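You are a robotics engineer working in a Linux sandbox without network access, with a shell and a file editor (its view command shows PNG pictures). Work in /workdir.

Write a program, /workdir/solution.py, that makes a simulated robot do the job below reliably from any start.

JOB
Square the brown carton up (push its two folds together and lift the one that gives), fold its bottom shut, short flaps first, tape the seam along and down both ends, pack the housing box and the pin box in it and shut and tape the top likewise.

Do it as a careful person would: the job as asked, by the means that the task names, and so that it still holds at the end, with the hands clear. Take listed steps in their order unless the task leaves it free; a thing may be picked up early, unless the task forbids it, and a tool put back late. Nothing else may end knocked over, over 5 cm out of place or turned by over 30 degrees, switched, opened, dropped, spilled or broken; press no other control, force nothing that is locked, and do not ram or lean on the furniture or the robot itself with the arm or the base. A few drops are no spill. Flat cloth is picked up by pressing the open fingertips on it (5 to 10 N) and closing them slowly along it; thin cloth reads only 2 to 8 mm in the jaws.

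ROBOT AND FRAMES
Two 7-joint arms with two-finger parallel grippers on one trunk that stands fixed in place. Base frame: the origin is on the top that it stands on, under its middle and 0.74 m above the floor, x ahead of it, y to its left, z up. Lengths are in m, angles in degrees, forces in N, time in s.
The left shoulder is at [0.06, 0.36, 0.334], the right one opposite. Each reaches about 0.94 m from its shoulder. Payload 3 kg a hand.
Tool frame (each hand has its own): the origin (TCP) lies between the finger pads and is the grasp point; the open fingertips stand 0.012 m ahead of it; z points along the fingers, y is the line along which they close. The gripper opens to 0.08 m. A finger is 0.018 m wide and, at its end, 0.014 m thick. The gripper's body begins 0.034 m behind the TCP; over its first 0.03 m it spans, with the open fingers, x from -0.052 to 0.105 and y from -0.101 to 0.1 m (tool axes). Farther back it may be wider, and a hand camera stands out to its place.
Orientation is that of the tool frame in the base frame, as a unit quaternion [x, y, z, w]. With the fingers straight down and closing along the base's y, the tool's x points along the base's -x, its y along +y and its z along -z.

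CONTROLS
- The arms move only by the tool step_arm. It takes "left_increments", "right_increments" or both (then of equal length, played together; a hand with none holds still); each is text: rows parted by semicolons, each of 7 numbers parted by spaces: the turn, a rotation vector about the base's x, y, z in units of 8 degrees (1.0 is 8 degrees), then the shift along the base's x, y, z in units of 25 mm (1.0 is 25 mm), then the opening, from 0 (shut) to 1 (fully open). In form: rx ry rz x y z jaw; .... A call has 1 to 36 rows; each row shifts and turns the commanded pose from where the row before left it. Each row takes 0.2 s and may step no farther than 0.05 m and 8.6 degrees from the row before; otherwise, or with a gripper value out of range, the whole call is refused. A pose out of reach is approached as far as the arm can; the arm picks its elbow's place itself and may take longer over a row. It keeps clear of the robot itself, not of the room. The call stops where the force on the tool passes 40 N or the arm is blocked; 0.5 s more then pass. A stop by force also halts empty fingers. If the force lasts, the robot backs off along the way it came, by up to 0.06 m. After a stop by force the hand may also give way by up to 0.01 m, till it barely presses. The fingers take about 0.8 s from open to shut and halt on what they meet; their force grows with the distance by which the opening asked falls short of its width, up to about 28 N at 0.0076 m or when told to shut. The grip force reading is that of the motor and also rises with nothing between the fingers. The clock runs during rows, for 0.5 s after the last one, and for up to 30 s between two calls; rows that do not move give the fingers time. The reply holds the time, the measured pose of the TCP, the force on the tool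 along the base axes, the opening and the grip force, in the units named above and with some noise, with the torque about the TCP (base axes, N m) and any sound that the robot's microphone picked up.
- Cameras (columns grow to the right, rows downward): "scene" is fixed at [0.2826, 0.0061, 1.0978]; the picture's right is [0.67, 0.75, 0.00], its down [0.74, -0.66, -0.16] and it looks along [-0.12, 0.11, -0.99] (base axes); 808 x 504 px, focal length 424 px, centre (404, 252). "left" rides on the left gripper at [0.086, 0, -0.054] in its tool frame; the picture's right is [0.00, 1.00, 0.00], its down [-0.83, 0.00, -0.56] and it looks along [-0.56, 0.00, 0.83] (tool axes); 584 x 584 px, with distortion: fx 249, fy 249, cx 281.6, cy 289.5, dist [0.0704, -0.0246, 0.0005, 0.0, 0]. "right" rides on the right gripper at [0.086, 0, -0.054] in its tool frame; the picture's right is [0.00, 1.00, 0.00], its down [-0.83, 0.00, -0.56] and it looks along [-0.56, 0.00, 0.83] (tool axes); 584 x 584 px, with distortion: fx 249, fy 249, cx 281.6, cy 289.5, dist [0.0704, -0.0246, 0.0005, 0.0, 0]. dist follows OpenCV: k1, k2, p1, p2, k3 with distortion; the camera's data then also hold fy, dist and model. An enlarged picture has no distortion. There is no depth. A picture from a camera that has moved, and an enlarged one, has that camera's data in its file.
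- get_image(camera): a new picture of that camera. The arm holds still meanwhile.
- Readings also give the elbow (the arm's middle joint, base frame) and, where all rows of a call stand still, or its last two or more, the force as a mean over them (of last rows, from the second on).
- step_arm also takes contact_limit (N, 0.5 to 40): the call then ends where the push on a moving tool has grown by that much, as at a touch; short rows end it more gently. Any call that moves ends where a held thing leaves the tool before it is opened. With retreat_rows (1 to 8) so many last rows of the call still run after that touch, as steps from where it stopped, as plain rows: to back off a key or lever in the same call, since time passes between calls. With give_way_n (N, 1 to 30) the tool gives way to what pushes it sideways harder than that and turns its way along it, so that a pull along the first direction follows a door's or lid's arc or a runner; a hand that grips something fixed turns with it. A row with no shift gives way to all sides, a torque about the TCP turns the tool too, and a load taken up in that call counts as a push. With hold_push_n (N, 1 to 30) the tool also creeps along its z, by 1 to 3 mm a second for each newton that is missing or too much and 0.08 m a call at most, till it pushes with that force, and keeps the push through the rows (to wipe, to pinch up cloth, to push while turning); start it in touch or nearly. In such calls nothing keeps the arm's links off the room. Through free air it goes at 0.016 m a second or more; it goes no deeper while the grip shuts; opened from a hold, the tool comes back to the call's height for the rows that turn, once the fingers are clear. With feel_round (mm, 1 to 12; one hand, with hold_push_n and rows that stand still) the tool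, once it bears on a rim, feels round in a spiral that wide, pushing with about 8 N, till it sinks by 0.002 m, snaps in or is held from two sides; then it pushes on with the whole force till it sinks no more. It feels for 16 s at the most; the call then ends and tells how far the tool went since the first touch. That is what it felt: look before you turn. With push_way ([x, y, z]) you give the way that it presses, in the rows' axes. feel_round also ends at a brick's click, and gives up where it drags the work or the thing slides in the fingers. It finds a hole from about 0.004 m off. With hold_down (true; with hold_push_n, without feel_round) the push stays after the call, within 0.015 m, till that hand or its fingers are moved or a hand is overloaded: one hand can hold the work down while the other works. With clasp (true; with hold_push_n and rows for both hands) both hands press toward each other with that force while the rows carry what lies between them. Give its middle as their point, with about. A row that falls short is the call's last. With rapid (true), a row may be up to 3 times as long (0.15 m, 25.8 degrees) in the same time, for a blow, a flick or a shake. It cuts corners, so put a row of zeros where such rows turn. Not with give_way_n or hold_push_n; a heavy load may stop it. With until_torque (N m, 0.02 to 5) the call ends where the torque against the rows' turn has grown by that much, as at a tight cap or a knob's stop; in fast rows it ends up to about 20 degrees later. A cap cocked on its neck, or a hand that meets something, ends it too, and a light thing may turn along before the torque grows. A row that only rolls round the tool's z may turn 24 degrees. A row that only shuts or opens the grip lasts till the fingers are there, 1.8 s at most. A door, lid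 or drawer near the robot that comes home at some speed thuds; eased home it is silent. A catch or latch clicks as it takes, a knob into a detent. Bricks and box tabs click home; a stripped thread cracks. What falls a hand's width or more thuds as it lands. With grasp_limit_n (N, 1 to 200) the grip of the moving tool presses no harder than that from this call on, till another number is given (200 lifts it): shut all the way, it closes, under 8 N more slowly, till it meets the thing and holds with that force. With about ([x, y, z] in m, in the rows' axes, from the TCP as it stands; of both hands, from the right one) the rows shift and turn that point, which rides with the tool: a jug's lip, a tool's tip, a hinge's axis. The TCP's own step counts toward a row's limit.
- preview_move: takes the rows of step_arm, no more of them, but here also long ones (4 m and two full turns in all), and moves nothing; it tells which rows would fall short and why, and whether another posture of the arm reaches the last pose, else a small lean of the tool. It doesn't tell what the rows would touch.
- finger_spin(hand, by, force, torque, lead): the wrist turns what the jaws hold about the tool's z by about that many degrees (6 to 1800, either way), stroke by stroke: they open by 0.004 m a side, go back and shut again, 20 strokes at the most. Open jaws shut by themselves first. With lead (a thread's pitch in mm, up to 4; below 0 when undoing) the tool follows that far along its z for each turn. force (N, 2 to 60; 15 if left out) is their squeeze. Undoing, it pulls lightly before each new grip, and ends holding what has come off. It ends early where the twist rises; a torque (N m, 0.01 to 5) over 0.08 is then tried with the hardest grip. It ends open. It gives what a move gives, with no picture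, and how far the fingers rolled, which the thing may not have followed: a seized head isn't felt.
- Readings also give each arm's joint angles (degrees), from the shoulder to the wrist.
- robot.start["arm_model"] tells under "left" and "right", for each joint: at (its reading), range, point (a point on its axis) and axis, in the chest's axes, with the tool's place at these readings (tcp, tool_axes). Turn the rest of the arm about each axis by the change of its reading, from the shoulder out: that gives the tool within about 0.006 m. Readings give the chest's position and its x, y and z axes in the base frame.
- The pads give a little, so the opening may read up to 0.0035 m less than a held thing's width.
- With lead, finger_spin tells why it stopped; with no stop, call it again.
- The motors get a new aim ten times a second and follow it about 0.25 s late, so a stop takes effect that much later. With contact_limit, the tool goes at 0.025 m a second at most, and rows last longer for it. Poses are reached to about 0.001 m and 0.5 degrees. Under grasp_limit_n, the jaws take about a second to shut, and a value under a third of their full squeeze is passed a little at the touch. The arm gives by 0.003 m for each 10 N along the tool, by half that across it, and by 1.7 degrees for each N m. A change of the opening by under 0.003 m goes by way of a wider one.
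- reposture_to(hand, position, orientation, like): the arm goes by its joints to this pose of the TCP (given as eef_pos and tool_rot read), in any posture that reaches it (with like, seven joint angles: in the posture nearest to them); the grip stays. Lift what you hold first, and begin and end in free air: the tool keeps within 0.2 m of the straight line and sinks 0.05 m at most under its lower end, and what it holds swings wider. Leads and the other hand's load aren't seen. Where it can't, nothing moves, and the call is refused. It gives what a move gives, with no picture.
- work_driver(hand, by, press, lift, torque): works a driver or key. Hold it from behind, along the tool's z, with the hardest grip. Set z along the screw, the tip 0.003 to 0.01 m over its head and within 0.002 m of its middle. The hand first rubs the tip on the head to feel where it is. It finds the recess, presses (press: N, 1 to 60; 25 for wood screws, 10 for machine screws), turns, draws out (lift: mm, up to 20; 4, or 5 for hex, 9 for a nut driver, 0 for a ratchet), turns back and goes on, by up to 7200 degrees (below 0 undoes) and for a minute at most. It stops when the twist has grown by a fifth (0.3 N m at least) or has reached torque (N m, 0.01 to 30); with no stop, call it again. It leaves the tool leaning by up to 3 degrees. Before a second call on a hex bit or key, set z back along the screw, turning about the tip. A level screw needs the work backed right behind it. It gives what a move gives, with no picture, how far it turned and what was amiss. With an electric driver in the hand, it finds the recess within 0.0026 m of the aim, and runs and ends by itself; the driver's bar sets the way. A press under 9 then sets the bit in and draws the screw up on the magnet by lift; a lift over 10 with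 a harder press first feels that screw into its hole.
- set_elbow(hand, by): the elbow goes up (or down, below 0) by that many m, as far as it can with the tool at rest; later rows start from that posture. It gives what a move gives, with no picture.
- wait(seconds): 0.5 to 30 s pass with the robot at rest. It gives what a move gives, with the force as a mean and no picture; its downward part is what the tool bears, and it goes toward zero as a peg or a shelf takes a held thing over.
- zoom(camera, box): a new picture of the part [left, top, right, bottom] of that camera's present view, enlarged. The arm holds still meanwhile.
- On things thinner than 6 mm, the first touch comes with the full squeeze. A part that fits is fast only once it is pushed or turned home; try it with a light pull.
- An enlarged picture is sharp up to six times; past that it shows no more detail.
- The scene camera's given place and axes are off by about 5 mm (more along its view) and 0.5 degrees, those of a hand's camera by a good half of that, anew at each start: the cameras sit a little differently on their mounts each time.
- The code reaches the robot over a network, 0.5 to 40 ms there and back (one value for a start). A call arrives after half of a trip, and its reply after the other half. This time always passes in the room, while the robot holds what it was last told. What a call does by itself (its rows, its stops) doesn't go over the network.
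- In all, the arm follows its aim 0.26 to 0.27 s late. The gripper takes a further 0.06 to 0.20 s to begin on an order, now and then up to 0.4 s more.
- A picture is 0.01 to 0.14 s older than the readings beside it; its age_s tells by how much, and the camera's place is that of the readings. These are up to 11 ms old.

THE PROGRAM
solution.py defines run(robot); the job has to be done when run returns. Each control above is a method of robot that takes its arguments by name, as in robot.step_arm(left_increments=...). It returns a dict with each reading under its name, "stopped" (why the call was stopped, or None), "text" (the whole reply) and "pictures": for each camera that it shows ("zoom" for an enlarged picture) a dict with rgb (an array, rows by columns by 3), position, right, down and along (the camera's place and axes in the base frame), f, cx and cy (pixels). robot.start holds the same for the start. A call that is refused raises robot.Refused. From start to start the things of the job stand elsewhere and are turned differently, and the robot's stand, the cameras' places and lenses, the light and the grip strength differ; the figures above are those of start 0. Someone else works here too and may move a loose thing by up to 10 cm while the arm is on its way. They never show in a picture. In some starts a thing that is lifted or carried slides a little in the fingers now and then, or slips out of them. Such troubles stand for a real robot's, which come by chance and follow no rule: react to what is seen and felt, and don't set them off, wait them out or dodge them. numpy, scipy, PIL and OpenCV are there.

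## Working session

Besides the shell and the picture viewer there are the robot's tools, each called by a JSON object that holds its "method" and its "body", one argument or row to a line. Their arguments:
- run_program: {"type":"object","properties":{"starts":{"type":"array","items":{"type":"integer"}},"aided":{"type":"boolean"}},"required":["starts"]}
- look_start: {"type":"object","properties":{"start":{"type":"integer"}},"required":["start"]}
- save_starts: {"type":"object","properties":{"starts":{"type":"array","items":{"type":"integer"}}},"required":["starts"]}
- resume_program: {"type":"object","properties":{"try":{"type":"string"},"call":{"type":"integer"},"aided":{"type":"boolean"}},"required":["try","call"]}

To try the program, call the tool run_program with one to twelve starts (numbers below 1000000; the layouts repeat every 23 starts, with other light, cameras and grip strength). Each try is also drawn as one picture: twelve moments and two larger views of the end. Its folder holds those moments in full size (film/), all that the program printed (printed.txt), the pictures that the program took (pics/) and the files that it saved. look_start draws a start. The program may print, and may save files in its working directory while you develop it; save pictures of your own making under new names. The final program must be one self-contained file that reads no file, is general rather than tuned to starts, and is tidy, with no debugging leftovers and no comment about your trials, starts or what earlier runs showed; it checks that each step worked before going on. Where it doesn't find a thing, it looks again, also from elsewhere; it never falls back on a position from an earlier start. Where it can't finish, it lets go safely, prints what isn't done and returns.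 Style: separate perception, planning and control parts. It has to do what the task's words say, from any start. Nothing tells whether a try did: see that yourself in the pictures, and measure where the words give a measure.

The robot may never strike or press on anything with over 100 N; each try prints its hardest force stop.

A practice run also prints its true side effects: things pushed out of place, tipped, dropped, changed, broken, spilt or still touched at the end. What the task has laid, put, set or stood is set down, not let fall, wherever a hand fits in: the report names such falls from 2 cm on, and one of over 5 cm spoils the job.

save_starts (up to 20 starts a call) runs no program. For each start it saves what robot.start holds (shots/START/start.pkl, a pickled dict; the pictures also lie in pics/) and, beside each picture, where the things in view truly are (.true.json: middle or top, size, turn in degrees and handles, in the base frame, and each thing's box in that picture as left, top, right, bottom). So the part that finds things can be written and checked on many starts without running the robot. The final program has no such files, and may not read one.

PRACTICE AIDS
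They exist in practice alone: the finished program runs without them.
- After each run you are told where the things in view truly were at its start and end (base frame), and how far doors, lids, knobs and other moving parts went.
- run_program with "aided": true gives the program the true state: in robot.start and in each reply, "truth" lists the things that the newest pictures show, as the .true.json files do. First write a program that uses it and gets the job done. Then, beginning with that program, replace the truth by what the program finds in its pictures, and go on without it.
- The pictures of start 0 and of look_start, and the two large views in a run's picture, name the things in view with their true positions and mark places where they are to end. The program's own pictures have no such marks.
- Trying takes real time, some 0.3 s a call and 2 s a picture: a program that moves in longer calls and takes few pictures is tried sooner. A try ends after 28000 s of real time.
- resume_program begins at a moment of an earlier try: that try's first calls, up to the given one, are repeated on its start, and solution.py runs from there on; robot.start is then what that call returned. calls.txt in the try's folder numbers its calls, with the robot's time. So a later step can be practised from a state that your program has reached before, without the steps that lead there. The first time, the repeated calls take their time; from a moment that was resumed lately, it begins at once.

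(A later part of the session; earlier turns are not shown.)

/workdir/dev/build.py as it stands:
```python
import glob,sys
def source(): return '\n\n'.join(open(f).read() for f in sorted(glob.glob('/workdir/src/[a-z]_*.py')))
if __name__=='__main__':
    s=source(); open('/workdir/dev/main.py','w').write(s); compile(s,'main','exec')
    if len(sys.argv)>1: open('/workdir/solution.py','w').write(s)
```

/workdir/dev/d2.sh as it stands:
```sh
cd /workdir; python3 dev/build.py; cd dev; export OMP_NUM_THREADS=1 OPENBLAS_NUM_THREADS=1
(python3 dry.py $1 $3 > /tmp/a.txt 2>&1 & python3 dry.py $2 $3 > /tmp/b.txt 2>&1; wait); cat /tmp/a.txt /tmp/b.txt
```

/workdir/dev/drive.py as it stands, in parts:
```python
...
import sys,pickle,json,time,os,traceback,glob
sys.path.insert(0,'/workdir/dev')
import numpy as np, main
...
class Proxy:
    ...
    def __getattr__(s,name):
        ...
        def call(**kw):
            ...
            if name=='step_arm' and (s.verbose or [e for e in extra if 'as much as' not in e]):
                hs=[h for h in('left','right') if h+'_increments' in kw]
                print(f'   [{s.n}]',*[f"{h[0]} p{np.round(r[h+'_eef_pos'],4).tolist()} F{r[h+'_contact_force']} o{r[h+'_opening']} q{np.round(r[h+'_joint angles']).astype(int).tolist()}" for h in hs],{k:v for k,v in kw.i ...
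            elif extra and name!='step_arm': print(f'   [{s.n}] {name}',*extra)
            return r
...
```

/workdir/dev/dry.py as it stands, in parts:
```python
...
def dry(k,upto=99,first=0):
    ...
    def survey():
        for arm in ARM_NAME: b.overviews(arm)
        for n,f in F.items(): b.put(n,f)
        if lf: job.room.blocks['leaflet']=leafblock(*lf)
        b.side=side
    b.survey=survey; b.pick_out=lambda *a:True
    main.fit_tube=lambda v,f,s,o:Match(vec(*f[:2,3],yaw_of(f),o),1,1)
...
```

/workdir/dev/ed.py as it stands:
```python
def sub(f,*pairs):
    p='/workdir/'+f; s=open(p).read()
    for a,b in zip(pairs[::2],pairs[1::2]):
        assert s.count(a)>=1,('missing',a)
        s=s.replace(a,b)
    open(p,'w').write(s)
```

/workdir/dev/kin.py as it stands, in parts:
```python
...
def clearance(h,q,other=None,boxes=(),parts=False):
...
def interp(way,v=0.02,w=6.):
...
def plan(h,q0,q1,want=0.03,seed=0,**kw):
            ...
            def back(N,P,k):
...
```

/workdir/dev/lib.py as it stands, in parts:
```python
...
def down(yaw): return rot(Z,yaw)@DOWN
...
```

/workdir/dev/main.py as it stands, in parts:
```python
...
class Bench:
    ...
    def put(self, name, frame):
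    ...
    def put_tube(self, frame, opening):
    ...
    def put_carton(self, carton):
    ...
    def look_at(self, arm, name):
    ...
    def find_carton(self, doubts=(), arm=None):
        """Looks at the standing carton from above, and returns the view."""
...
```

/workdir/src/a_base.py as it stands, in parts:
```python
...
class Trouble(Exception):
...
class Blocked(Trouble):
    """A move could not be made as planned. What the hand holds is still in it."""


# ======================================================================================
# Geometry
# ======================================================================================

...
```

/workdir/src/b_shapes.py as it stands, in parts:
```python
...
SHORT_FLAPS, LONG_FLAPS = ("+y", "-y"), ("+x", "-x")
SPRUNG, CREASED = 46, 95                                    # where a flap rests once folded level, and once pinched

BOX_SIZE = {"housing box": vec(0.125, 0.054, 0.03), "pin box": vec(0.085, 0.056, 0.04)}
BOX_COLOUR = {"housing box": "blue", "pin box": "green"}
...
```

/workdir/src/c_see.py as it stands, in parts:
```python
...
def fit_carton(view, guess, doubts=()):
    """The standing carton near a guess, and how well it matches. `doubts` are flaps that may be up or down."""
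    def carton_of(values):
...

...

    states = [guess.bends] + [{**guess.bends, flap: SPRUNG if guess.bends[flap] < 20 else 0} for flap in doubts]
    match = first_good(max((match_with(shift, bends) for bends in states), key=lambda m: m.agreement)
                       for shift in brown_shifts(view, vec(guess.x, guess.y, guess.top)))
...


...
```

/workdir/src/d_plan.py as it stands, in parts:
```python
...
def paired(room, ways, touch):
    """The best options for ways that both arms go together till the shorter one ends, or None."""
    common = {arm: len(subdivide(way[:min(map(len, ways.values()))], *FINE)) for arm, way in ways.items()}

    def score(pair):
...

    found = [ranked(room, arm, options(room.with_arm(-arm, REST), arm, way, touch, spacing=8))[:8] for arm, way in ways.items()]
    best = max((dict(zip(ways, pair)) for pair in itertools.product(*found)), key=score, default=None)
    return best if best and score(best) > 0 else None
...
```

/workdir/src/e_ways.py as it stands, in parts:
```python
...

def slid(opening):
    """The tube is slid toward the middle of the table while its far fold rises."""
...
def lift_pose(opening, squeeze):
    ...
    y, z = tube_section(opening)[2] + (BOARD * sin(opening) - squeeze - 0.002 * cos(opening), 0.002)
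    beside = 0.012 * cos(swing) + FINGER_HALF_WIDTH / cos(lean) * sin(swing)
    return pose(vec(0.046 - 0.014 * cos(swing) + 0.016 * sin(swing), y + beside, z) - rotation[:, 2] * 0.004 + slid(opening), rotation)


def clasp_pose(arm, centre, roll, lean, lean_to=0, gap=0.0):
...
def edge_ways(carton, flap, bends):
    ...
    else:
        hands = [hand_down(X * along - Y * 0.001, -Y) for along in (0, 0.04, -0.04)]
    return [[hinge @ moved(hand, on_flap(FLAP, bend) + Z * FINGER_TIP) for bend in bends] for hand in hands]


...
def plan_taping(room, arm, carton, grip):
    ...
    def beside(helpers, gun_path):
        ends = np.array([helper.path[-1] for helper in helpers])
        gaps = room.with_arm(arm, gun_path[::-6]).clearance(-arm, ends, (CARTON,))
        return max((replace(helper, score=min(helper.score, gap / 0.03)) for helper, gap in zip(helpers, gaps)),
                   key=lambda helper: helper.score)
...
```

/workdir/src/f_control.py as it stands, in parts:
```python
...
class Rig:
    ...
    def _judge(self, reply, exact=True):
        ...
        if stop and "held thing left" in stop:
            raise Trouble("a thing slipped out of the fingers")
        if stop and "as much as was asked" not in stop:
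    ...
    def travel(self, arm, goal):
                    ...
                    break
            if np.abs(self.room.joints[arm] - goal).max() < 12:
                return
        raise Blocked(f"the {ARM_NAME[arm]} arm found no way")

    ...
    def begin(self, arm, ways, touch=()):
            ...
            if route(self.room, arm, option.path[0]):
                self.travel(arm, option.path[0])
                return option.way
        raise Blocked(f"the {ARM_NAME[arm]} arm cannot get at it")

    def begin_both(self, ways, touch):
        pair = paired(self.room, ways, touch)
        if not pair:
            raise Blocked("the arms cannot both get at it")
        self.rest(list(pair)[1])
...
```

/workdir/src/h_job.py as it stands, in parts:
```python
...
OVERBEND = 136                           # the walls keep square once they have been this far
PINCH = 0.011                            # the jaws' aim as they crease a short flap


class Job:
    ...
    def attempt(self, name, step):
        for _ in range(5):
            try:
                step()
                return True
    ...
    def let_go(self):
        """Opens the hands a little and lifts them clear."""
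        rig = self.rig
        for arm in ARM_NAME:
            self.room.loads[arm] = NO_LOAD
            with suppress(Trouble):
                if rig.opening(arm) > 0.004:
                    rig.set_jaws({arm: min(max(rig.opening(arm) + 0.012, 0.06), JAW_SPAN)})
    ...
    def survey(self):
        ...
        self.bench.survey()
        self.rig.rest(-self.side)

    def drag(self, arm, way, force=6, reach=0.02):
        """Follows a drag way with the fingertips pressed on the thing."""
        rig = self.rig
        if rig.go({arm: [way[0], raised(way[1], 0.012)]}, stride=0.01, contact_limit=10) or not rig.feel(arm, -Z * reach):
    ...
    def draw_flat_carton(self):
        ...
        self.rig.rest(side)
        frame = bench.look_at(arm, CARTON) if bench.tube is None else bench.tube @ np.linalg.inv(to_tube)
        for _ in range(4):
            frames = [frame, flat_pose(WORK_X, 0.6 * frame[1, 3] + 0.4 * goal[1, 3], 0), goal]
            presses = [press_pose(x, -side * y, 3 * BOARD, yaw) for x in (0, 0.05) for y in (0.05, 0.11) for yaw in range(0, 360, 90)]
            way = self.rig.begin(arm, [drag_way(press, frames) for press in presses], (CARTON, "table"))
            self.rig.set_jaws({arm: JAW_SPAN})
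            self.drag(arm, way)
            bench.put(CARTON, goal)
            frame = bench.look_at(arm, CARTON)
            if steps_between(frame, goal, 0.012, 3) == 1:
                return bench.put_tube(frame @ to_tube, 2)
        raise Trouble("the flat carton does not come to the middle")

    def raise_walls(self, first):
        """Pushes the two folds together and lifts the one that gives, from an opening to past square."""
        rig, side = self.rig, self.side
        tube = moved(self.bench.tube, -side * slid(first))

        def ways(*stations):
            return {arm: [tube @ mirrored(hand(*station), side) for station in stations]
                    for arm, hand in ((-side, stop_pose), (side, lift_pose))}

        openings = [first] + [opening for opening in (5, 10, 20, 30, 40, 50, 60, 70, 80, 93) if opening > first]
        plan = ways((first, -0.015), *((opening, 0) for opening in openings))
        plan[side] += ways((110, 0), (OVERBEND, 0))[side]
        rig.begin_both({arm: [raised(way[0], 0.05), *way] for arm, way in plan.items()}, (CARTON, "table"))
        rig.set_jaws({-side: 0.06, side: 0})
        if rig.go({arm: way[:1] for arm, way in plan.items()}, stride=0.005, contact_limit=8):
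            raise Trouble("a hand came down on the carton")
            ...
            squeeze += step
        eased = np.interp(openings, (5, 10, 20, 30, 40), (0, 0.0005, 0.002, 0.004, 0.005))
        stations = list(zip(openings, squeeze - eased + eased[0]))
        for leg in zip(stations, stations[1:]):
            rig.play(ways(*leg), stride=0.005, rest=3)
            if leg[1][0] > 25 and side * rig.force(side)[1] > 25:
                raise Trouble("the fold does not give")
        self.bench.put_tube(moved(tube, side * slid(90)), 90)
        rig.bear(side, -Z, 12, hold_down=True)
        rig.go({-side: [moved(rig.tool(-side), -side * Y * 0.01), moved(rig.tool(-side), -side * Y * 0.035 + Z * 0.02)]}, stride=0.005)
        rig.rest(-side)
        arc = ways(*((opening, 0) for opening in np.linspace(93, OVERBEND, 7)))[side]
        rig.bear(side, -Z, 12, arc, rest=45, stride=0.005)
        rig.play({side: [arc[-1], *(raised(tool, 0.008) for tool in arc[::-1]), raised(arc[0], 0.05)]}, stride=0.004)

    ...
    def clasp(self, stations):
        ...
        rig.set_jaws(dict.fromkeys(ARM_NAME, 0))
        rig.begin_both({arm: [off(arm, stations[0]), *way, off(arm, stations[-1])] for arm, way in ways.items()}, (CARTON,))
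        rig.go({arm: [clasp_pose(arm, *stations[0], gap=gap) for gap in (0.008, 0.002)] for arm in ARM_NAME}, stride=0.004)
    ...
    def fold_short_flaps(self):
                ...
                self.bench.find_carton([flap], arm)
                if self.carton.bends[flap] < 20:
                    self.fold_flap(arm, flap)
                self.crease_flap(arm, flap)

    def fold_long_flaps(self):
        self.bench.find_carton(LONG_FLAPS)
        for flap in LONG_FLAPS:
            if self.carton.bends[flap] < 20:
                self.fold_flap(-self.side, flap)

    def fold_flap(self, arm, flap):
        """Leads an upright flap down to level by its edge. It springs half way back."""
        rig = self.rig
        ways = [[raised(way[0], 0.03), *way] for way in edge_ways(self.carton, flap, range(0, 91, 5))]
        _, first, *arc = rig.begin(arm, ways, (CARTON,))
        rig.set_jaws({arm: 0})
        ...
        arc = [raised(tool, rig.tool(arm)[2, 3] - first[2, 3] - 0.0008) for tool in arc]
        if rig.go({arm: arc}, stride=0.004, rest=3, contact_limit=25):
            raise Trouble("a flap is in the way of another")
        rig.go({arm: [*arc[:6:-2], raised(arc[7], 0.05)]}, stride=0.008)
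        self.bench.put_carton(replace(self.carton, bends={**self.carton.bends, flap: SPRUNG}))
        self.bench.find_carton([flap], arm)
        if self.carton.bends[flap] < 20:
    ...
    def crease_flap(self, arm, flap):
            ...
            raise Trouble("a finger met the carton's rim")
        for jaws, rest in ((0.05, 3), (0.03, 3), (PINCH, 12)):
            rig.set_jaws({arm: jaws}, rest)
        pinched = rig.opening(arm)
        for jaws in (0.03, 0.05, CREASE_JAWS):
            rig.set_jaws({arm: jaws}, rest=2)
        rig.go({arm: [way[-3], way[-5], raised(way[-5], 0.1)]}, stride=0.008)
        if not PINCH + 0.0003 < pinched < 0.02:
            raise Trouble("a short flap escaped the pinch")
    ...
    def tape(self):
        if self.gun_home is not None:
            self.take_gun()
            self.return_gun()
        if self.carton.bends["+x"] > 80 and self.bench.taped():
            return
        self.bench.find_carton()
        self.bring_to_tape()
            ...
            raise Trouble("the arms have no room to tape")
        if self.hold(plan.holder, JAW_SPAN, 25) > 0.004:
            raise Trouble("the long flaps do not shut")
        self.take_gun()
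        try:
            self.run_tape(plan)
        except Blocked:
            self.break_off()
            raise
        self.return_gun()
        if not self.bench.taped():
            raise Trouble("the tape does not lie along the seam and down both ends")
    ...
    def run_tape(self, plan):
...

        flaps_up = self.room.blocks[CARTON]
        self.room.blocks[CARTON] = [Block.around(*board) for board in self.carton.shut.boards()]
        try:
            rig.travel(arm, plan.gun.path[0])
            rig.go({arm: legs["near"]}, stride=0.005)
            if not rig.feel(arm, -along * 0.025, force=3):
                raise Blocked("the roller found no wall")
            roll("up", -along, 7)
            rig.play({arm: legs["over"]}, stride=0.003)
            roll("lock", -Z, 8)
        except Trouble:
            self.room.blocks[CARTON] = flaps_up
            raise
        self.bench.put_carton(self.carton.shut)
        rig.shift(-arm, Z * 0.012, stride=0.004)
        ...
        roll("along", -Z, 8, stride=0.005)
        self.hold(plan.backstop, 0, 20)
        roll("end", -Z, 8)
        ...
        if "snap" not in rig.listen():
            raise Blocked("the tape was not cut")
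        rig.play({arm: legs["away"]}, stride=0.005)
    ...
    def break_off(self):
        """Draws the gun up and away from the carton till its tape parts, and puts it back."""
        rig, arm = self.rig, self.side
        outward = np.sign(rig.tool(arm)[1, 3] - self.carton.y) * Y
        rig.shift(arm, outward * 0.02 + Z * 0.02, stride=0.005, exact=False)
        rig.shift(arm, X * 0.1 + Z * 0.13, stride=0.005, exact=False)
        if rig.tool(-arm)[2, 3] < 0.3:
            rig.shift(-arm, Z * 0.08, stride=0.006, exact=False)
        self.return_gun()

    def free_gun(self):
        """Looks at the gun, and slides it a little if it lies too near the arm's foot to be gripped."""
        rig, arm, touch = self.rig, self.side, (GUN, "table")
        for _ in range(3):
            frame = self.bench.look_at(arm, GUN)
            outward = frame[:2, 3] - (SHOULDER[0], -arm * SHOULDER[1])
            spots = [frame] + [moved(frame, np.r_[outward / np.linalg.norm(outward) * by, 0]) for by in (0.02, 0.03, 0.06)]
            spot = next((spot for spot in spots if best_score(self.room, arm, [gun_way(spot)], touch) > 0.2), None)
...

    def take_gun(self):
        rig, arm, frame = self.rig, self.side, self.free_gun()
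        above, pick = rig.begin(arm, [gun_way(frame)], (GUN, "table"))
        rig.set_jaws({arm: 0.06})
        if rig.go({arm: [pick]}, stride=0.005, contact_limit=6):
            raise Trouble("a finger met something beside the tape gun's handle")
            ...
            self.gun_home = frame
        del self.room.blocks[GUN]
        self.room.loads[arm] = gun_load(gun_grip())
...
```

```bash
cd /workdir; cp -r src src_ctx9; cat > /tmp/e1.py <<'EOF'
import sys; sys.path.insert(0,'/workdir/dev')
from ed import sub
sub('src/a_base.py','''    """A move could not be made as planned. What the hand holds is still in it."""
''','''    """A move could not be made as planned. What the hand holds is still in it."""


class Slipped(Trouble):
    """A held thing has left the fingers."""
''')
sub('src/f_control.py','raise Trouble("a thing slipped out of the fingers")','raise Slipped("a thing slipped out of the fingers")',
'''            if np.abs(self.room.joints[arm] - goal).max() < 12:
                return
''','''            there = steps_between(self.tool(arm), tool_pose(arm, goal), 0.02, 5) == 1
            if np.abs(self.room.joints[arm] - goal).max() < (25 if there else 12):
                return
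''',
'''    def begin_both(self, ways, touch):
        pair = paired(self.room, ways, touch)
''','''    def begin_both(self, ways, touch):
        """Likewise for both arms, each with its own list of ways."""
        pair = paired(self.room, ways, touch)
''',
'''            self.travel(arm, option.path[0])

    def rest''','''            self.travel(arm, option.path[0])
        return {arm: option.way for arm, option in pair.items()}

    def rest''')
sub('src/d_plan.py','''    """The best options for ways that both arms go together till the shorter one ends, or None."""
    common = {arm: len(subdivide(way[:min(map(len, ways.values()))], *FINE)) for arm, way in ways.items()}
''','''    """The best option of each arm's ways, which both go together till the shorter one ends, or None."""
    legs = min(len(choice[0]) for choice in ways.values())
    common = {arm: len(subdivide(choice[0][:legs], *FINE)) for arm, choice in ways.items()}
''','''    found = [ranked(room, arm, options(room.with_arm(-arm, REST), arm, way, touch, spacing=8))[:8] for arm, way in ways.items()]
''','''    found = [ranked(room, arm, [option for way in choice for option in
                                options(room.with_arm(-arm, REST), arm, way, touch, spacing=8)])[:8]
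             for arm, choice in ways.items()]
''')
sub('src/e_ways.py','''    beside = 0.012 * cos(swing) + FINGER_HALF_WIDTH / cos(lean) * sin(swing)
    return pose(vec(0.046 - 0.014 * cos(swing) + 0.016 * sin(swing), y + beside, z) - rotation[:, 2] * 0.004 + slid(opening), rotation)
''','''    beside = 0.012 * cos(swing) + FINGER_HALF_WIDTH / cos(lean) * sin(swing)
    place = vec(0.046 - 0.014 * cos(swing) + 0.016 * sin(swing), y + beside, max(z, 0.0136))
    return pose(place - rotation[:, 2] * 0.004 + slid(opening), rotation)
''',
'''        hands = [hand_down(X * along - Y * 0.001, -Y) for along in (0, 0.04, -0.04)]
    return [[hinge @ moved(hand, on_flap(FLAP, bend) + Z * FINGER_TIP) for bend in bends] for hand in hands]
''','''        hands = [hand_down(X * along - Y * 0.003, -Y) for along in (0, 0.04, -0.04)]
    lag = Y * 0.004 / 90 * (flap in LONG_FLAPS)
    return [[hinge @ moved(hand, on_flap(FLAP, bend) + Z * FINGER_TIP - lag * bend) for bend in bends] for hand in hands]
''',
'''def slid(opening):''','''def align_ways(arm, side, frames):
    """One of two shut hands on the flat carton. They take it through the frames and don't turn themselves."""
    spots = [carry_points(frame, Y * (arm * 0.12 - side * 0.03))[:2] for frame in frames]
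    return [drag_way(press_pose(0, 0, 3 * BOARD, yaw), [pose((*spot, 0)) for spot in spots]) for yaw in (90, 270)]


def slid(opening):''')
sub('src/c_see.py','''    states = [guess.bends] + [{**guess.bends, flap: SPRUNG if guess.bends[flap] < 20 else 0} for flap in doubts]
''','''    states = [guess.bends] + [{**guess.bends, flap: bend} for flap in doubts for bend in (0, 22, SPRUNG)
                              if abs(bend - guess.bends[flap]) > 12]
''','`doubts` are flaps that may be up or down.','`doubts` are flaps that may be bent otherwise.')
sub('src/b_shapes.py','''SPRUNG, CREASED = 46, 95                                    # where a flap rests once folded level, and once pinched
''','''SPRUNG, CREASED = 46, 95                                    # where a flap rests once folded level, and once pinched
FOLDED = 35                                                 # a flap bent less than this has not been down
''')
sub('src/h_job.py',
'''        for _ in range(5):
            try:
                step()''','''        for _ in range(6):
            try:
                step()''',
'''        """Opens the hands a little and lifts them clear."""
        rig = self.rig
        for arm in ARM_NAME:
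            self.room.loads[arm] = NO_LOAD
            with suppress(Trouble):
''','''        """Opens the hands a little and lifts them clear. The tape gun is put back first."""
        rig = self.rig
        if self.holds_gun():
            with suppress(Trouble):
                self.break_off()
        free = [-self.side] if self.holds_gun() else list(ARM_NAME)
        for arm in free:
            self.room.loads[arm] = NO_LOAD
            with suppress(Trouble):
''','''        for arm in ARM_NAME:
            with suppress(Trouble):
                rig.rest(arm)
''','''        for arm in free:
            with suppress(Trouble):
                rig.rest(arm)
''',
'''        frame = bench.look_at(arm, CARTON) if bench.tube is None else bench.tube @ np.linalg.inv(to_tube)
        for _ in range(4):
            frames = [frame, flat_pose(WORK_X, 0.6 * frame[1, 3] + 0.4 * goal[1, 3], 0), goal]
            presses = [press_pose(x, -side * y, 3 * BOARD, yaw) for x in (0, 0.05) for y in (0.05, 0.11) for yaw in range(0, 360, 90)]
            way = self.rig.begin(arm, [drag_way(press, frames) for press in presses], (CARTON, "table"))
            self.rig.set_jaws({arm: JAW_SPAN})
            self.drag(arm, way)
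            bench.put(CARTON, goal)
            frame = bench.look_at(arm, CARTON)
            if steps_between(frame, goal, 0.012, 3) == 1:
                return bench.put_tube(frame @ to_tube, 2)
        raise Trouble("the flat carton does not come to the middle")
''','''        frame = bench.look_at(arm, CARTON) if bench.tube is None else bench.tube @ np.linalg.inv(to_tube)
        for tries in range(5):
            if steps_between(frame, goal, 0.008 + 0.002 * tries, 2 + tries / 2) == 1:
                return bench.put_tube(frame @ to_tube, 2)
            if steps_between(frame, goal, 0.045, 35) == 1:
                self.align_flat_carton([frame, goal])
            else:
                frames = [frame, flat_pose(WORK_X, 0.6 * frame[1, 3] + 0.4 * goal[1, 3], 0), goal]
                presses = [press_pose(x, -side * y, 3 * BOARD, yaw)
                           for x in (0, 0.05) for y in (0.05, 0.11) for yaw in range(0, 360, 90)]
                way = self.rig.begin(arm, [drag_way(press, frames) for press in presses], (CARTON, "table"))
                self.rig.set_jaws({arm: JAW_SPAN})
                self.drag(arm, way)
            bench.put(CARTON, goal)
            frame = bench.look_at(arm, CARTON)
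        raise Trouble("the flat carton does not come to the middle")

    def align_flat_carton(self, frames):
        """One hand can draw the flat carton along, but it takes two to turn it."""
        rig = self.rig
        ways = rig.begin_both({arm: align_ways(arm, self.side, frames) for arm in ARM_NAME}, (CARTON, "table"))
        rig.set_jaws(dict.fromkeys(ARM_NAME, 0))
        rig.go({arm: [raised(way[1], 0.012)] for arm, way in ways.items()}, stride=0.01, contact_limit=10)
        if not all(rig.feel(arm, -Z * 0.024, force=5) for arm in ARM_NAME):
            raise Trouble("the fingertips did not find the flat carton")
        rig.play({arm: [raised(way[1], 0.002), *way[1:]] for arm, way in ways.items()}, stride=0.006)
        rig.rest(self.side)
''',
'''        openings = [first] + [opening for opening in (5, 10, 20, 30, 40, 50, 60, 70, 80, 93) if opening > first]
''','''        openings = [first] + [opening for opening in (5, 10, 20, *range(30, 70, 5), 70, 80, 93) if opening > first]
''',
'''rig.begin_both({arm: [raised(way[0], 0.05), *way] for arm, way in plan.items()}, (CARTON, "table"))''','''rig.begin_both({arm: [[raised(way[0], 0.05), *way]] for arm, way in plan.items()}, (CARTON, "table"))''',
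'''        eased = np.interp(openings, (5, 10, 20, 30, 40), (0, 0.0005, 0.002, 0.004, 0.005))
        stations = list(zip(openings, squeeze - eased + eased[0]))
        for leg in zip(stations, stations[1:]):
            rig.play(ways(*leg), stride=0.005, rest=3)
            if leg[1][0] > 25 and side * rig.force(side)[1] > 25:
                raise Trouble("the fold does not give")
        self.bench.put_tube(moved(tube, side * slid(90)), 90)
        rig.bear(side, -Z, 12, hold_down=True)
''','''        eased = np.diff(np.interp(openings, (5, 10, 20, 30, 40, 50), (0, 0.0005, 0.002, 0.004, 0.004, 0.002)))
        for start, end, ease in zip(openings, openings[1:], eased):
            step = np.clip((8 - force) / 2500, -0.002, 0.002) * (start >= 30) - ease
            rig.play(ways((start, squeeze), (end, squeeze + step)), stride=0.005, rest=3)
            squeeze, force = squeeze + step, side * rig.force(side)[1]
            if end == 30 and force > 25:
                raise Trouble("the fold does not give")
        self.bench.put_tube(moved(tube, side * slid(90)), 90)
        rig.bear(side, -Z, 20, hold_down=True)
        if rig.tool(side)[2, 3] < WIDTH:
            raise Trouble("the fold slipped off the fingertips")
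''',
'''        rig.bear(side, -Z, 12, arc, rest=45, stride=0.005)
''','''        rig.bear(side, -Z, 20, arc[:3], rest=1, stride=0.005)
        rig.bear(side, -Z, 12, arc[2:], rest=45, stride=0.005)
''',
'''rig.begin_both({arm: [off(arm, stations[0]), *way, off(arm, stations[-1])] for arm, way in ways.items()}, (CARTON,))''','''rig.begin_both({arm: [[off(arm, stations[0]), *way, off(arm, stations[-1])]] for arm, way in ways.items()}, (CARTON,))''',
'''                if self.carton.bends[flap] < 20:
                    self.fold_flap(arm, flap)
''','''                if self.carton.bends[flap] < FOLDED:
                    self.fold_flap(arm, flap)
''',
'''        self.bench.find_carton(LONG_FLAPS)
        for flap in LONG_FLAPS:
            if self.carton.bends[flap] < 20:
''','''        self.fold_short_flaps()
        self.bench.find_carton(LONG_FLAPS)
        for flap in LONG_FLAPS:
            if self.carton.bends[flap] < FOLDED:
''',
'''        """Leads an upright flap down to level by its edge. It springs half way back."""
        rig = self.rig
        ways = [[raised(way[0], 0.03), *way] for way in edge_ways(self.carton, flap, range(0, 91, 5))]
''','''        """Leads a flap down to level by its edge. It springs half way back."""
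        rig, bends = self.rig, np.linspace(self.carton.bends[flap], 90, 19)
        ways = [[raised(way[0], 0.03), *way] for way in edge_ways(self.carton, flap, bends)]
''',
'''        if rig.go({arm: arc}, stride=0.004, rest=3, contact_limit=25):
            raise Trouble("a flap is in the way of another")
''','''        if rig.go({arm: arc}, stride=0.004, rest=3, contact_limit=25):
            if flap in LONG_FLAPS:
                self.bench.put_carton(replace(self.carton, bends={**self.carton.bends, **dict.fromkeys(SHORT_FLAPS, 75)}))
            raise Trouble("a flap is in the way of another")
''',
'''        if self.carton.bends[flap] < 20:
            raise Trouble("a flap did not follow''','''        if self.carton.bends[flap] < FOLDED:
            raise Trouble("a flap did not follow''',
'''        for jaws, rest in ((0.05, 3), (0.03, 3), (PINCH, 12)):
            rig.set_jaws({arm: jaws}, rest)
        pinched = rig.opening(arm)
        for jaws in (0.03, 0.05, CREASE_JAWS):
            rig.set_jaws({arm: jaws}, rest=2)
''','''        openings = []
        for jaws, rest in ((0.05, 3), (0.03, 3), (PINCH, 4), (PINCH, 8), (0.03, 2), (0.05, 2), (CREASE_JAWS, 2)):
            with suppress(Slipped):      # the flap glides along the finger that bends it
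                rig.set_jaws({arm: jaws}, rest)
            openings.append(rig.opening(arm))
''','if not PINCH + 0.0003 < pinched < 0.02:','if not PINCH + 0.0002 < min(openings) < 0.02:',
'''        if self.gun_home is not None:
            self.take_gun()
            self.return_gun()
''','''        if self.gun_home is not None:
            self.take_gun()
            self.return_gun()
        if self.carton.bends["+x"] < FOLDED or self.carton.bends["-x"] < FOLDED:
            self.fold_long_flaps()
''',
'''        if self.hold(plan.holder, JAW_SPAN, 25) > 0.004:
            raise Trouble("the long flaps do not shut")
        self.take_gun()
        try:
            self.run_tape(plan)
        except Blocked:
            self.break_off()
            raise
        self.return_gun()
''','''        self.rig.rest(-self.side)
        self.take_gun()
        self.run_tape(plan)
        self.return_gun()
''',
'''        flaps_up = self.room.blocks[CARTON]
        self.room.blocks[CARTON] = [Block.around(*board) for board in self.carton.shut.boards()]
        try:
            rig.travel(arm, plan.gun.path[0])
            rig.go({arm: legs["near"]}, stride=0.005)
            if not rig.feel(arm, -along * 0.025, force=3):
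                raise Blocked("the roller found no wall")
            roll("up", -along, 7)
            rig.play({arm: legs["over"]}, stride=0.003)
            roll("lock", -Z, 8)
        except Trouble:
            self.room.blocks[CARTON] = flaps_up
            raise
''','''        rig.travel(arm, plan.gun.path[0])
        rig.go({arm: legs["near"]}, stride=0.005)
        if self.hold(plan.holder, 0.06, 19) > 0.004:
            raise Trouble("the long flaps do not shut")
        if not rig.feel(arm, -along * 0.025, force=3):
            raise Trouble("the roller found no wall")
        roll("up", -along, 7)
        rig.play({arm: legs["over"]}, stride=0.003)
        roll("lock", -Z, 8)
''',
'self.hold(plan.backstop, 0, 20)','self.hold(plan.backstop, 0, 17)',
'raise Blocked("the tape was not cut")','raise Trouble("the tape was not cut")',
'''        """Draws the gun up and away from the carton till its tape parts, and puts it back."""
        rig, arm = self.rig, self.side
        outward = np.sign(rig.tool(arm)[1, 3] - self.carton.y) * Y
        rig.shift(arm, outward * 0.02 + Z * 0.02, stride=0.005, exact=False)
        rig.shift(arm, X * 0.1 + Z * 0.13, stride=0.005, exact=False)
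        if rig.tool(-arm)[2, 3] < 0.3:
            rig.shift(-arm, Z * 0.08, stride=0.006, exact=False)
        self.return_gun()
''','''        """Draws the gun up and away from the carton till its tape parts, and puts it back."""
        rig, arm = self.rig, self.side
        roller = carry_points(np.linalg.inv(self.carton.frame) @ rig.tool(arm) @ np.linalg.inv(gun_grip()), ROLLER)
        at_carton = abs(roller[0]) < WIDTH / 2 and abs(roller[1]) < LENGTH / 2 + 0.05 and roller[2] < self.carton.top + 0.04
        if at_carton:
            rig.shift(arm, np.sign(roller[1]) * Y * 0.012 + Z * 0.012, stride=0.004, exact=False)
        if rig.tool(-arm)[2, 3] < self.carton.top + 0.06:
            rig.shift(-arm, Z * 0.07, stride=0.006, exact=False)
        rig.rest(-arm)
        if at_carton:
            rig.shift(arm, X * 0.1 + Z * 0.13, stride=0.005, exact=False)
        self.return_gun()

    def holds_gun(self):
        return self.gun_home is not None and GUN not in self.room.blocks and 0.017 < self.rig.opening(self.side) < 0.025
''',
'''    def take_gun(self):
        rig, arm, frame = self.rig, self.side, self.free_gun()
''','''    def take_gun(self):
        if self.holds_gun():
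            return
        rig, arm, frame = self.rig, self.side, self.free_gun()
''','del self.room.blocks[GUN]','self.room.blocks.pop(GUN)')
sub('dev/drive.py',"hs=[h for h in('left','right') if h+'_increments' in kw]","hs=[h for h in('left','right') if h+'_increments' in kw or np.linalg.norm(r.get(h+'_contact_force',0))>8]",
"            elif extra and name!='step_arm': print(f'   [{s.n}] {name}',*extra)","""            elif name=='reposture_to' and (hs:=[h for h in('left','right') if np.linalg.norm(r.get(h+'_contact_force',0))>8]): print(f'   [{s.n}]',*[f"{h[0]} p{np.round(r[h+'_eef_pos'],4).tolist()} F{r[h+'_contact_force']} rp" for h in hs],*extra)
            elif extra and name!='step_arm': print(f'   [{s.n}] {name}',*extra)""")
EOF
python3 /tmp/e1.py; sed -i 's/b.survey=survey; b.pick_out=lambda \*a:True/b.survey=survey; once=[1]\n    def pick_out(name,*a):\n        if name==CARTON and abs(b.frames[name][1,3])<0.05 and once: once.pop(); b.put(name,b.frames[name]@flat_pose(0.01,-0.01*side,yaw_of(F[CARTON])+3))\n        return True\n    b.pick_out=pick_out/' dev/dry.py; time sh dev/d2.sh 0,4 15,13
```

```text
== 0 side 1 43s
   !square_up/raise_walls err0.000 jm26 gap-0.005
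   !square_up/raise_walls err0.000 jm20 gap-0.005
   plan 0.56 x0.190 g0.59 h1.48 b0.52 
   !pack_boxes/carry_box/set_down err0.000 jm19 gap-0.008
   !pack_boxes/carry_box err0.000 jm17 gap-0.008
   plan 0.83 x0.205 g0.78 h1.48 b1.42 
== 4 side -1 28s
   !square_up/raise_walls err0.000 jm26 gap-0.005
   !square_up/raise_walls err0.000 jm20 gap-0.005
   plan 0.95 x0.205 g0.94 h0.90 b1.48 
   !tape/run_tape/hold err0.001 jm22 gap-0.018
   !pack_boxes/carry_box/set_down err0.000 jm19 gap-0.008
   !pack_boxes/carry_box err0.000 jm17 gap-0.008
   plan 0.51 x0.190 g0.74 h0.47 b1.48 
   !tape/run_tape/hold err0.002 jm13 gap-0.018
== 15 side -1 45s
   !square_up/raise_walls err0.000 jm26 gap-0.005
   !square_up/raise_walls err0.000 jm20 gap-0.005
   plan 0.85 x0.205 g0.81 h0.90 b1.48 
   !tape/run_tape/hold err0.001 jm22 gap-0.018
   !pack_boxes/carry_box/set_down err0.000 jm19 gap-0.008
   !pack_boxes/carry_box err0.000 jm17 gap-0.008
   plan 0.39 x0.180 g0.36 h0.36 b1.48 jm:15.855 dex:0.076 base:0.017 self:0.013 other:-0.050 pin box:0.023 leaflet:0.011 | jm:8.104 dex:0.027 carton:0.023 | jm:24.195 dex:0.165
   !tape/run_tape/hold err0.001 jm10 gap-0.011
== 13 side -1 48s
   !square_up/raise_walls err0.000 jm26 gap-0.005
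   !square_up/raise_walls err0.000 jm20 gap-0.005
   plan 0.75 x0.205 g0.71 h0.97 b1.48 
   tape/take_gun/free_gun 0.25 jm:5.174 dex:0.064 base:0.006 tape gun:0.001
   tape/take_gun 0.22 jm:6.339 dex:0.016 base:0.007 tape gun:-0.030
   !tape/take_gun err0.006 jm4 gap0.005
   !tape/run_tape/hold err0.001 jm22 gap-0.008
   tape/return_gun 0.22 jm:6.339 dex:0.016 base:0.007 leaflet:0.015
   !tape/return_gun/set_down err0.005 jm6 gap0.007
   !tape/return_gun err0.005 jm4 gap0.005
   !pack_boxes/carry_box/set_down err0.000 jm19 gap-0.008
   !pack_boxes/carry_box err0.000 jm17 gap-0.008
   plan 0.17 x0.180 g0.14 h0.36 b1.48 jm:15.855 dex:0.076 base:0.017 self:0.013 other:-0.050 pin box:0.023 leaflet:0.002 | jm:8.104 dex:0.027 carton:0.023 | jm:24.195 dex:0.165
   !tape/run_tape/hold err0.001 jm10 gap-0.011
real	1m34.039s
user	2m39.800s
sys	0m4.240s
```

```bash
cd /workdir; cat > /tmp/e1.py <<'EOF'
import sys; sys.path.insert(0,'/workdir/dev')
from ed import sub
sub('src/e_ways.py','''        ends = np.array([helper.path[-1] for helper in helpers])
        gaps = room.with_arm(arm, gun_path[::-6]).clearance(-arm, ends, (CARTON,))
''','''        gaps = np.min([room.with_arm(arm, path).clearance(-arm, np.array([helper.path[end] for helper in helpers]), (CARTON,))
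                       for end, path in ((0, gun_path[0]), (-1, gun_path[::-6]))], 0)
''')
EOF
python3 /tmp/e1.py; time sh dev/d2.sh 4,11 15,13 | grep -v -e raise_walls -e pack_boxes
```

```text
== 4 side -1 31s
   plan 0.06 x0.190 g0.91 h0.03 b1.48 jm:16.500 dex:0.080 self:0.027 other:-0.050 | jm:18.432 dex:0.070 post:0.012 carton:0.018 | jm:23.681 dex:0.161
   !tape/run_tape/roll err0.000 jm33 gap-0.006
   !tape/run_tape err0.000 jm19 gap-0.006
   plan 0.17 x0.190 g0.74 h0.14 b1.48 jm:17.619 dex:0.071 base:0.026 self:0.023 other:-0.050 pin box:0.023 | jm:2.240 dex:0.008 post:0.009 carton:0.018 | jm:25.035 dex:0.165
== 11 side -1 30s
   plan 0.06 x0.190 g0.91 h0.03 b1.48 jm:16.500 dex:0.080 self:0.027 other:-0.050 | jm:18.432 dex:0.070 post:0.012 carton:0.018 | jm:23.681 dex:0.161
   !tape/run_tape/roll err0.000 jm33 gap-0.006
   !tape/run_tape err0.000 jm19 gap-0.006
   plan 0.16 x0.190 g0.35 h0.14 b1.48 jm:17.619 dex:0.071 base:0.026 self:0.023 other:-0.050 pin box:0.023 leaflet:0.010 | jm:2.240 dex:0.008 post:0.009 carton:0.018 | jm:25.035 dex:0.165
== 15 side -1 36s
   plan 0.06 x0.190 g0.91 h0.03 b1.48 jm:16.500 dex:0.080 self:0.027 other:-0.050 leaflet:0.031 | jm:18.432 dex:0.070 post:0.012 carton:0.018 | jm:23.681 dex:0.161
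   !tape/run_tape/roll err0.000 jm33 gap-0.006
   !tape/run_tape err0.000 jm19 gap-0.006
   plan 0.16 x0.190 g0.21 h0.14 b1.48 jm:17.623 dex:0.071 base:0.026 self:0.013 other:-0.050 pin box:0.023 leaflet:0.006 | jm:2.240 dex:0.008 post:0.009 carton:0.018 | jm:25.035 dex:0.165
== 13 side -1 24s
   plan 0.06 x0.190 g0.91 h0.03 b1.48 jm:16.500 dex:0.080 self:0.027 other:-0.050 leaflet:0.030 | jm:18.432 dex:0.070 post:0.012 carton:0.018 | jm:23.681 dex:0.161
   tape/take_gun/free_gun 0.25 jm:5.174 dex:0.064 base:0.006 tape gun:0.001
   tape/take_gun 0.22 jm:6.339 dex:0.016 base:0.007 tape gun:-0.030
   !tape/take_gun err0.006 jm4 gap0.005
   !tape/run_tape/roll err0.000 jm33 gap-0.006
   !tape/run_tape err0.000 jm19 gap-0.006
   tape/return_gun 0.22 jm:6.339 dex:0.016 base:0.007 leaflet:0.015
   !tape/return_gun/set_down err0.005 jm6 gap0.007
   !tape/return_gun err0.005 jm4 gap0.005
   plan 0.13 x0.180 g0.11 h0.28 b1.48 jm:15.875 dex:0.075 base:0.017 self:0.004 other:-0.050 pin box:0.023 leaflet:0.002 | jm:5.282 dex:0.015 post:0.012 carton:0.018 | jm:24.195 dex:0.165
real	1m1.794s
user	1m57.577s
sys	0m4.064s
```

```bash
cd /workdir; cat > /tmp/e1.py <<'EOF'
import sys; sys.path.insert(0,'/workdir/dev')
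from ed import sub
sub('src/e_ways.py','''        gaps = np.min([room.with_arm(arm, path).clearance(-arm, np.array([helper.path[end] for helper in helpers]), (CARTON,))
                       for end, path in ((0, gun_path[0]), (-1, gun_path[::-6]))], 0)
''','''        ends = np.array([helper.path[-1] for helper in helpers])
        gaps = room.with_arm(arm, gun_path[::-6]).clearance(-arm, ends, (CARTON,))
''')
sub('src/h_job.py','''        self.rig.rest(-self.side)
        self.take_gun()
''','''        if self.hold(plan.holder, 0.06, HOLD) > 0.004:
            raise Trouble("the long flaps do not shut")
        self.rig.bear(-self.side, -Z, HOLD / 2, hold_down=True)
        self.take_gun()
''','''        if self.hold(plan.holder, 0.06, 19) > 0.004:
            raise Trouble("the long flaps do not shut")
        if not''','''        rig.bear(-arm, -Z, HOLD, rest=12, hold_down=True)
        if not''','self.hold(plan.backstop, 0, 17)','self.hold(plan.backstop, 0, HOLD)',
'''PINCH = 0.011                            # the jaws' aim as they crease a short flap
''','''PINCH = 0.011                            # the jaws' aim as they crease a short flap
HOLD = 18                                # N with which the free hand holds the carton for the tape
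''')
EOF
python3 /tmp/e1.py; python3 dev/build.py; cat solution.py
```

```text
import sys; sys.path.insert(0,'/workdir/dev'); import drive
def run(robot): drive.quiet(robot,verbose=True)
```

{"method": "run_program", "body": {
  "starts": [1,15,4,6]
}}

```text
start 1: the program ran to its end; ended at 2060 s after 903 calls; force stops 0; side effects: none; picture: runs/077_start1/film.png
truly, at the start (base frame, m): housing box middle [0.193, -0.101, 0.015], turned 100.0 degrees; brown carton inside top [0.16, 0.115, 0.089], turned 90.0 degrees; pin box middle [0.004, -0.161, 0.02], turned -43.0 degrees; brown carton back bottom flap middle [0.209, 0.285, 0.012], turned to 0.0 degrees (shut 90.0, open 0.0)
truly, at the end (base frame, m): brown carton middle [0.144, -0.009, 0.052], turned 93.0 degrees; housing box middle [0.251, -0.265, 0.015], turned -1.0 degrees; brown carton inside top [0.231, -0.005, 0.008], turned 93.0 degrees; pin box middle [0.265, -0.358, 0.02], turned 0.0 degrees
truly, parts that move: brown carton back bottom flap turns from 90 (shut) to 0 (open) degrees: 0 at the start, -1.4 to 90.4 on the way, 90.1 at the end; brown carton left bottom flap turns from 90 (shut) to 0 (open) degrees: 0 at the start, 0 to 164.4 on the way, 90.5 at the end; brown carton front bottom flap turns from 90 (shut) to 0 (open) degrees: 0 at the start, -1.3 to 90.5 on the way, 90.2 at the end; brown carton left wall turns from 90 (shut) to 0 (open) degrees: 2 at the start, 2 to 135 on the way, 88 at the end; brown carton left top flap turns from 90 (shut) to 0 (open) degrees: 0 at the start, 0 to 0 on the way, 0 at the end; brown carton front top flap turns from 90 (shut) to 0 (open) degrees: 0 at the start, 0 to 4 on the way, 1.5 at the end; brown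 carton back wall turns from 90 (shut) to 0 (open) degrees: 178 at the start, 45 to 178 on the way, 92 at the end; brown carton back top flap turns from 90 (shut) to 0 (open) degrees: 0 at the start, -1.5 to 3.7 on the way, -1.5 at the end
While trying to fold the bottom's short flaps: a flap did not follow the fingertips.
While trying to fold the bottom's short flaps: a flap did not follow the fingertips.
While trying to tape the bottom: the tape was not cut.
While trying to tape the bottom: the tape does not lie along the seam and down both ends.
While trying to tape the bottom: the right arm found no way.
While trying to pack the boxes: stopped in row 10 (left hand): the arm was blocked (forearm on something outside); the commanded pose is now the measured one.
While trying to pack the boxes: stopped in row 9 (left hand): the arm was blocked (forearm on something outside); the commanded pose is now the measured one.
While trying to pack the boxes: stopped in row 9 (left hand): the arm was blocked (forearm on something outside); the commanded pose is now the measured one.
While trying to pack the boxes: stopped in row 10 (left hand): the arm was blocked (forearm on something outside); the commanded pose is now the measured one.
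While trying to pack the boxes: stopped in row 8 (left hand): the arm was blocked (forearm on something outside); the commanded pose is now the measured one.
While trying to pack the boxes: stopped in row 10 (left hand): the arm was blocked (forearm on something outside); the commanded pose is now the measured one.
GAVE UP
real 1694s

start 15: the program ran to its end; ended at 903 s after 438 calls; force stops 6, the hardest at 49 N; side effects: none; picture: runs/077_start15/film.png
truly, at the start (base frame, m): housing box middle [0.043, 0.199, 0.015], turned -159.0 degrees; brown carton inside top [0.124, -0.112, 0.089], turned -80.0 degrees; pin box middle [0.192, 0.217, 0.02], turned -22.0 degrees; leaflet middle [0.49, -0.091, 0.133], turned -76.0 degrees; brown carton back top flap middle [0.289, -0.256, 0.012], turned to 0.0 degrees (shut 90.0, open 0.0); clipboard middle [0.5, 0.38, 0.009], turned -84.0 degrees; red tape gun middle [0.246, -0.492, 0.029], turned 3.0 degrees; brown carton back wall middle [0.196, -0.272, 0.012], turned to 178.0 degrees (shut 90.0, open 0.0); brown carton front top flap middle [0.26, -0.088, 0.002], turned to 0.0 degrees (shut 90.0, open 0.0); brown carton left top flap middle [0.25, -0.054, 0.009], turned to 0.0 degrees (shut 90.0, open 0.0)
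truly, at the end (base frame, m): brown carton middle [0.116, -0.024, 0.137], turned -95.0 degrees; brown carton inside top [0.202, -0.031, 0.181], turned -95.0 degrees
truly, parts that move: brown carton back top flap turns from 90 (shut) to 0 (open) degrees: 0 at the start, -0.7 to 5.4 on the way, 0.6 at the end; brown carton back wall turns from 90 (shut) to 0 (open) degrees: 178 at the start, 45 to 178 on the way, 92.1 at the end; brown carton front top flap turns from 90 (shut) to 0 (open) degrees: 0 at the start, -1.3 to 4.5 on the way, 1.5 at the end; brown carton left top flap turns from 90 (shut) to 0 (open) degrees: 0 at the start, 0 to 0 on the way, 0 at the end; brown carton left wall turns from 90 (shut) to 0 (open) degrees: 2 at the start, 2 to 135 on the way, 87.9 at the end; brown carton back bottom flap turns from 90 (shut) to 0 (open) degrees: 0 at the start, 0 to 90.4 on the way, 90.3 at the end; brown carton front bottom flap turns from 90 (shut) to 0 (open) degrees: 0 at the start, -2.3 to 90.4 on the way, 90.4 at the end; brown carton left bottom flap turns from 90 (shut) to 0 (open) degrees: 0 at the start, -0.1 to 164.3 on the way, 94.5 at the end
While trying to fold the bottom's short flaps: a flap did not follow the fingertips.
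While trying to fold the bottom's short flaps: a flap did not follow the fingertips.
While trying to tape the bottom: stopped in row 8 (left hand): the force on the tool passed its limit at 42 N (the readings are from after the stop); the commanded pose i
While trying to tape the bottom: stopped in row 4 (left hand): the force on the tool passed its limit at 46 N (the readings are from after the stop); the commanded pose i
While trying to tape the bottom: stopped in row 4 (left hand): the force on the tool passed its limit at 48 N (the readings are from after the stop); the commanded pose i
While trying to tape the bottom: stopped in row 4 (left hand): the force on the tool passed its limit at 46 N (the readings are from after the stop); the commanded pose i
While trying to tape the bottom: stopped in row 4 (left hand): the force on the tool passed its limit at 49 N (the readings are from after the stop); the commanded pose i
While trying to tape the bottom: stopped in row 4 (left hand): the force on the tool passed its limit at 48 N (the readings are from after the stop); the commanded pose i
GAVE UP
real 643s

start 4: the program ran to its end; ended at 215 s after 126 calls; force stops 0; side effects: none; picture: runs/077_start4/film.png
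truly, at the start (base frame, m): housing box middle [0.105, 0.181, 0.015], turned -96.0 degrees; brown carton inside top [0.137, -0.1, 0.089], turned -72.0 degrees; pin box middle [0.233, 0.165, 0.02], turned 107.0 degrees; leaflet middle [0.537, -0.137, 0.133], turned -85.0 degrees; brown carton back top flap middle [0.321, -0.219, 0.012], turned to 0.0 degrees (shut 90.0, open 0.0); clipboard middle [0.5, 0.28, 0.009], turned -84.0 degrees; brown carton back wall middle [0.231, -0.248, 0.012], turned to 178.0 degrees (shut 90.0, open 0.0); brown carton front top flap middle [0.269, -0.058, 0.002], turned to 0.0 degrees (shut 90.0, open 0.0); brown carton left top flap middle [0.255, -0.025, 0.009], turned to 0.0 degrees (shut 90.0, open 0.0); brown carton back bottom flap middle [0.142, -0.276, 0.012], turned to 0.0 degrees (shut 90.0, open 0.0); brown carton left wall middle [0.169, -0.053, 0.009], turned to 2.0 degrees (shut 90.0, open 0.0)
truly, at the end (base frame, m): housing box middle [0.253, 0.267, 0.015], turned -179.0 degrees; brown carton inside top [0.154, 0.024, 0.089], turned -78.0 degrees; pin box middle [0.264, 0.358, 0.02], turned -180.0 degrees
truly, parts that move: brown carton back top flap turns from 90 (shut) to 0 (open) degrees: 0 at the start, 0 to 0 on the way, 0 at the end; brown carton back wall turns from 90 (shut) to 0 (open) degrees: 178 at the start, 178 to 178 on the way, 178 at the end; brown carton front top flap turns from 90 (shut) to 0 (open) degrees: 0 at the start, 0 to 0 on the way, 0 at the end; brown carton left top flap turns from 90 (shut) to 0 (open) degrees: 0 at the start, 0 to 0.3 on the way, 0.3 at the end; brown carton back bottom flap turns from 90 (shut) to 0 (open) degrees: 0 at the start, 0 to 0 on the way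, 0 at the end; brown carton left wall turns from 90 (shut) to 0 (open) degrees: 2 at the start, 2 to 2 on the way, 2 at the end; brown carton front bottom flap turns from 90 (shut) to 0 (open) degrees: 0 at the start, 0 to 0 on the way, 0 at the end; brown carton left bottom flap turns from 90 (shut) to 0 (open) degrees: 0 at the start, 0 to 0 on the way, 0 at the end
While trying to square the carton up: the arms cannot both get at it.
While trying to square the carton up: the arms cannot both get at it.
While trying to square the carton up: the arms cannot both get at it.
While trying to square the carton up: the arms cannot both get at it.
While trying to square the carton up: the arms cannot both get at it.
While trying to square the carton up: the arms cannot both get at it.
GAVE UP
real 142s

start 6: the program ran to its end; ended at 2137 s after 970 calls; force stops 0; side effects: none; picture: runs/077_start6/film.png
truly, at the start (base frame, m): housing box middle [0.196, -0.107, 0.015], turned 104.0 degrees; brown carton inside top [0.16, 0.115, 0.089], turned 90.0 degrees; pin box middle [0.072, -0.189, 0.02], turned -155.0 degrees
truly, at the end (base frame, m): brown carton middle [0.12, 0.025, 0.052], turned 91.0 degrees; brown carton left top flap middle [0.21, -0.056, 0.096], turned to 94.5 degrees (shut 90.0, open 0.0); brown carton left wall middle [0.209, -0.099, 0.052], turned to 92.0 degrees (shut 90.0, open 0.0); brown carton back top flap middle [0.251, 0.02, 0.103], turned to 90.2 degrees (shut 90.0, open 0.0); brown carton front top flap middle [0.164, 0.025, 0.103], turned to 90.4 degrees (shut 90.0, open 0.0); brown carton back wall middle [0.294, 0.021, 0.052], turned to 88.0 degrees (shut 90.0, open 0.0); brown carton right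 top flap middle [0.205, 0.102, 0.096], turned to 94.3 degrees (shut 90.0, open 0.0); brown carton right wall middle [0.206, 0.145, 0.052], turned to 92.0 degrees (shut 90.0, open 0.0)
truly, parts that move: brown carton back bottom flap turns from 90 (shut) to 0 (open) degrees: 0 at the start, -2.2 to 90.5 on the way, 90 at the end; brown carton front bottom flap turns from 90 (shut) to 0 (open) degrees: 0 at the start, -1.4 to 90.5 on the way, 90 at the end; brown carton left bottom flap turns from 90 (shut) to 0 (open) degrees: 0 at the start, 0 to 167.6 on the way, 93.2 at the end; brown carton left wall turns from 90 (shut) to 0 (open) degrees: 2 at the start, 2 to 135 on the way, 92 at the end; brown carton left top flap turns from 90 (shut) to 0 (open) degrees: 0 at the start, 0 to 163.7 on the way, 94.5 at the end; brown carton front top flap turns from 90 (shut) to 0 (open) degrees: 0 at the start, 0 to 90.4 on the way, 90.4 at the end; brown carton back wall turns from 90 (shut) to 0 (open) degrees: 178 at the start, 45 to 178 on the way, 88 at the end; brown carton back top flap turns from 90 (shut) to 0 (open) degrees: 0 at the start, -1.6 to 90.4 on the way, 90.2 at the end
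While trying to fold the bottom's long flaps: a flap did not follow the fingertips.
While trying to tape the bottom: the carton does not come to its place.
While trying to tape the bottom: the right arm found no way.
While trying to pack the boxes: stopped in row 9 (left hand): the arm was blocked (forearm on something outside); the commanded pose is now the measured one.
While trying to pack the boxes: stopped in row 8 (left hand): the arm was blocked (forearm on something outside); the commanded pose is now the measured one.
While trying to pack the boxes: stopped in row 10 (left hand): the arm was blocked (forearm on something outside); the commanded pose is now the measured one.
While trying to pack the boxes: stopped in row 9 (left hand): the arm was blocked (forearm on something outside); the commanded pose is now the measured one.
While trying to pack the boxes: stopped in row 10 (left hand): the arm was blocked (forearm on something outside); the commanded pose is now the measured one.
While trying to fold the top's short flaps: a flap did not follow the fingertips.
While trying to fold the top's short flaps: the fingertips missed a flap's edge.
While trying to fold the top's short flaps: the fingertips missed a flap's edge.
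== reached 12 call 964 t 2137
real 1771s
```

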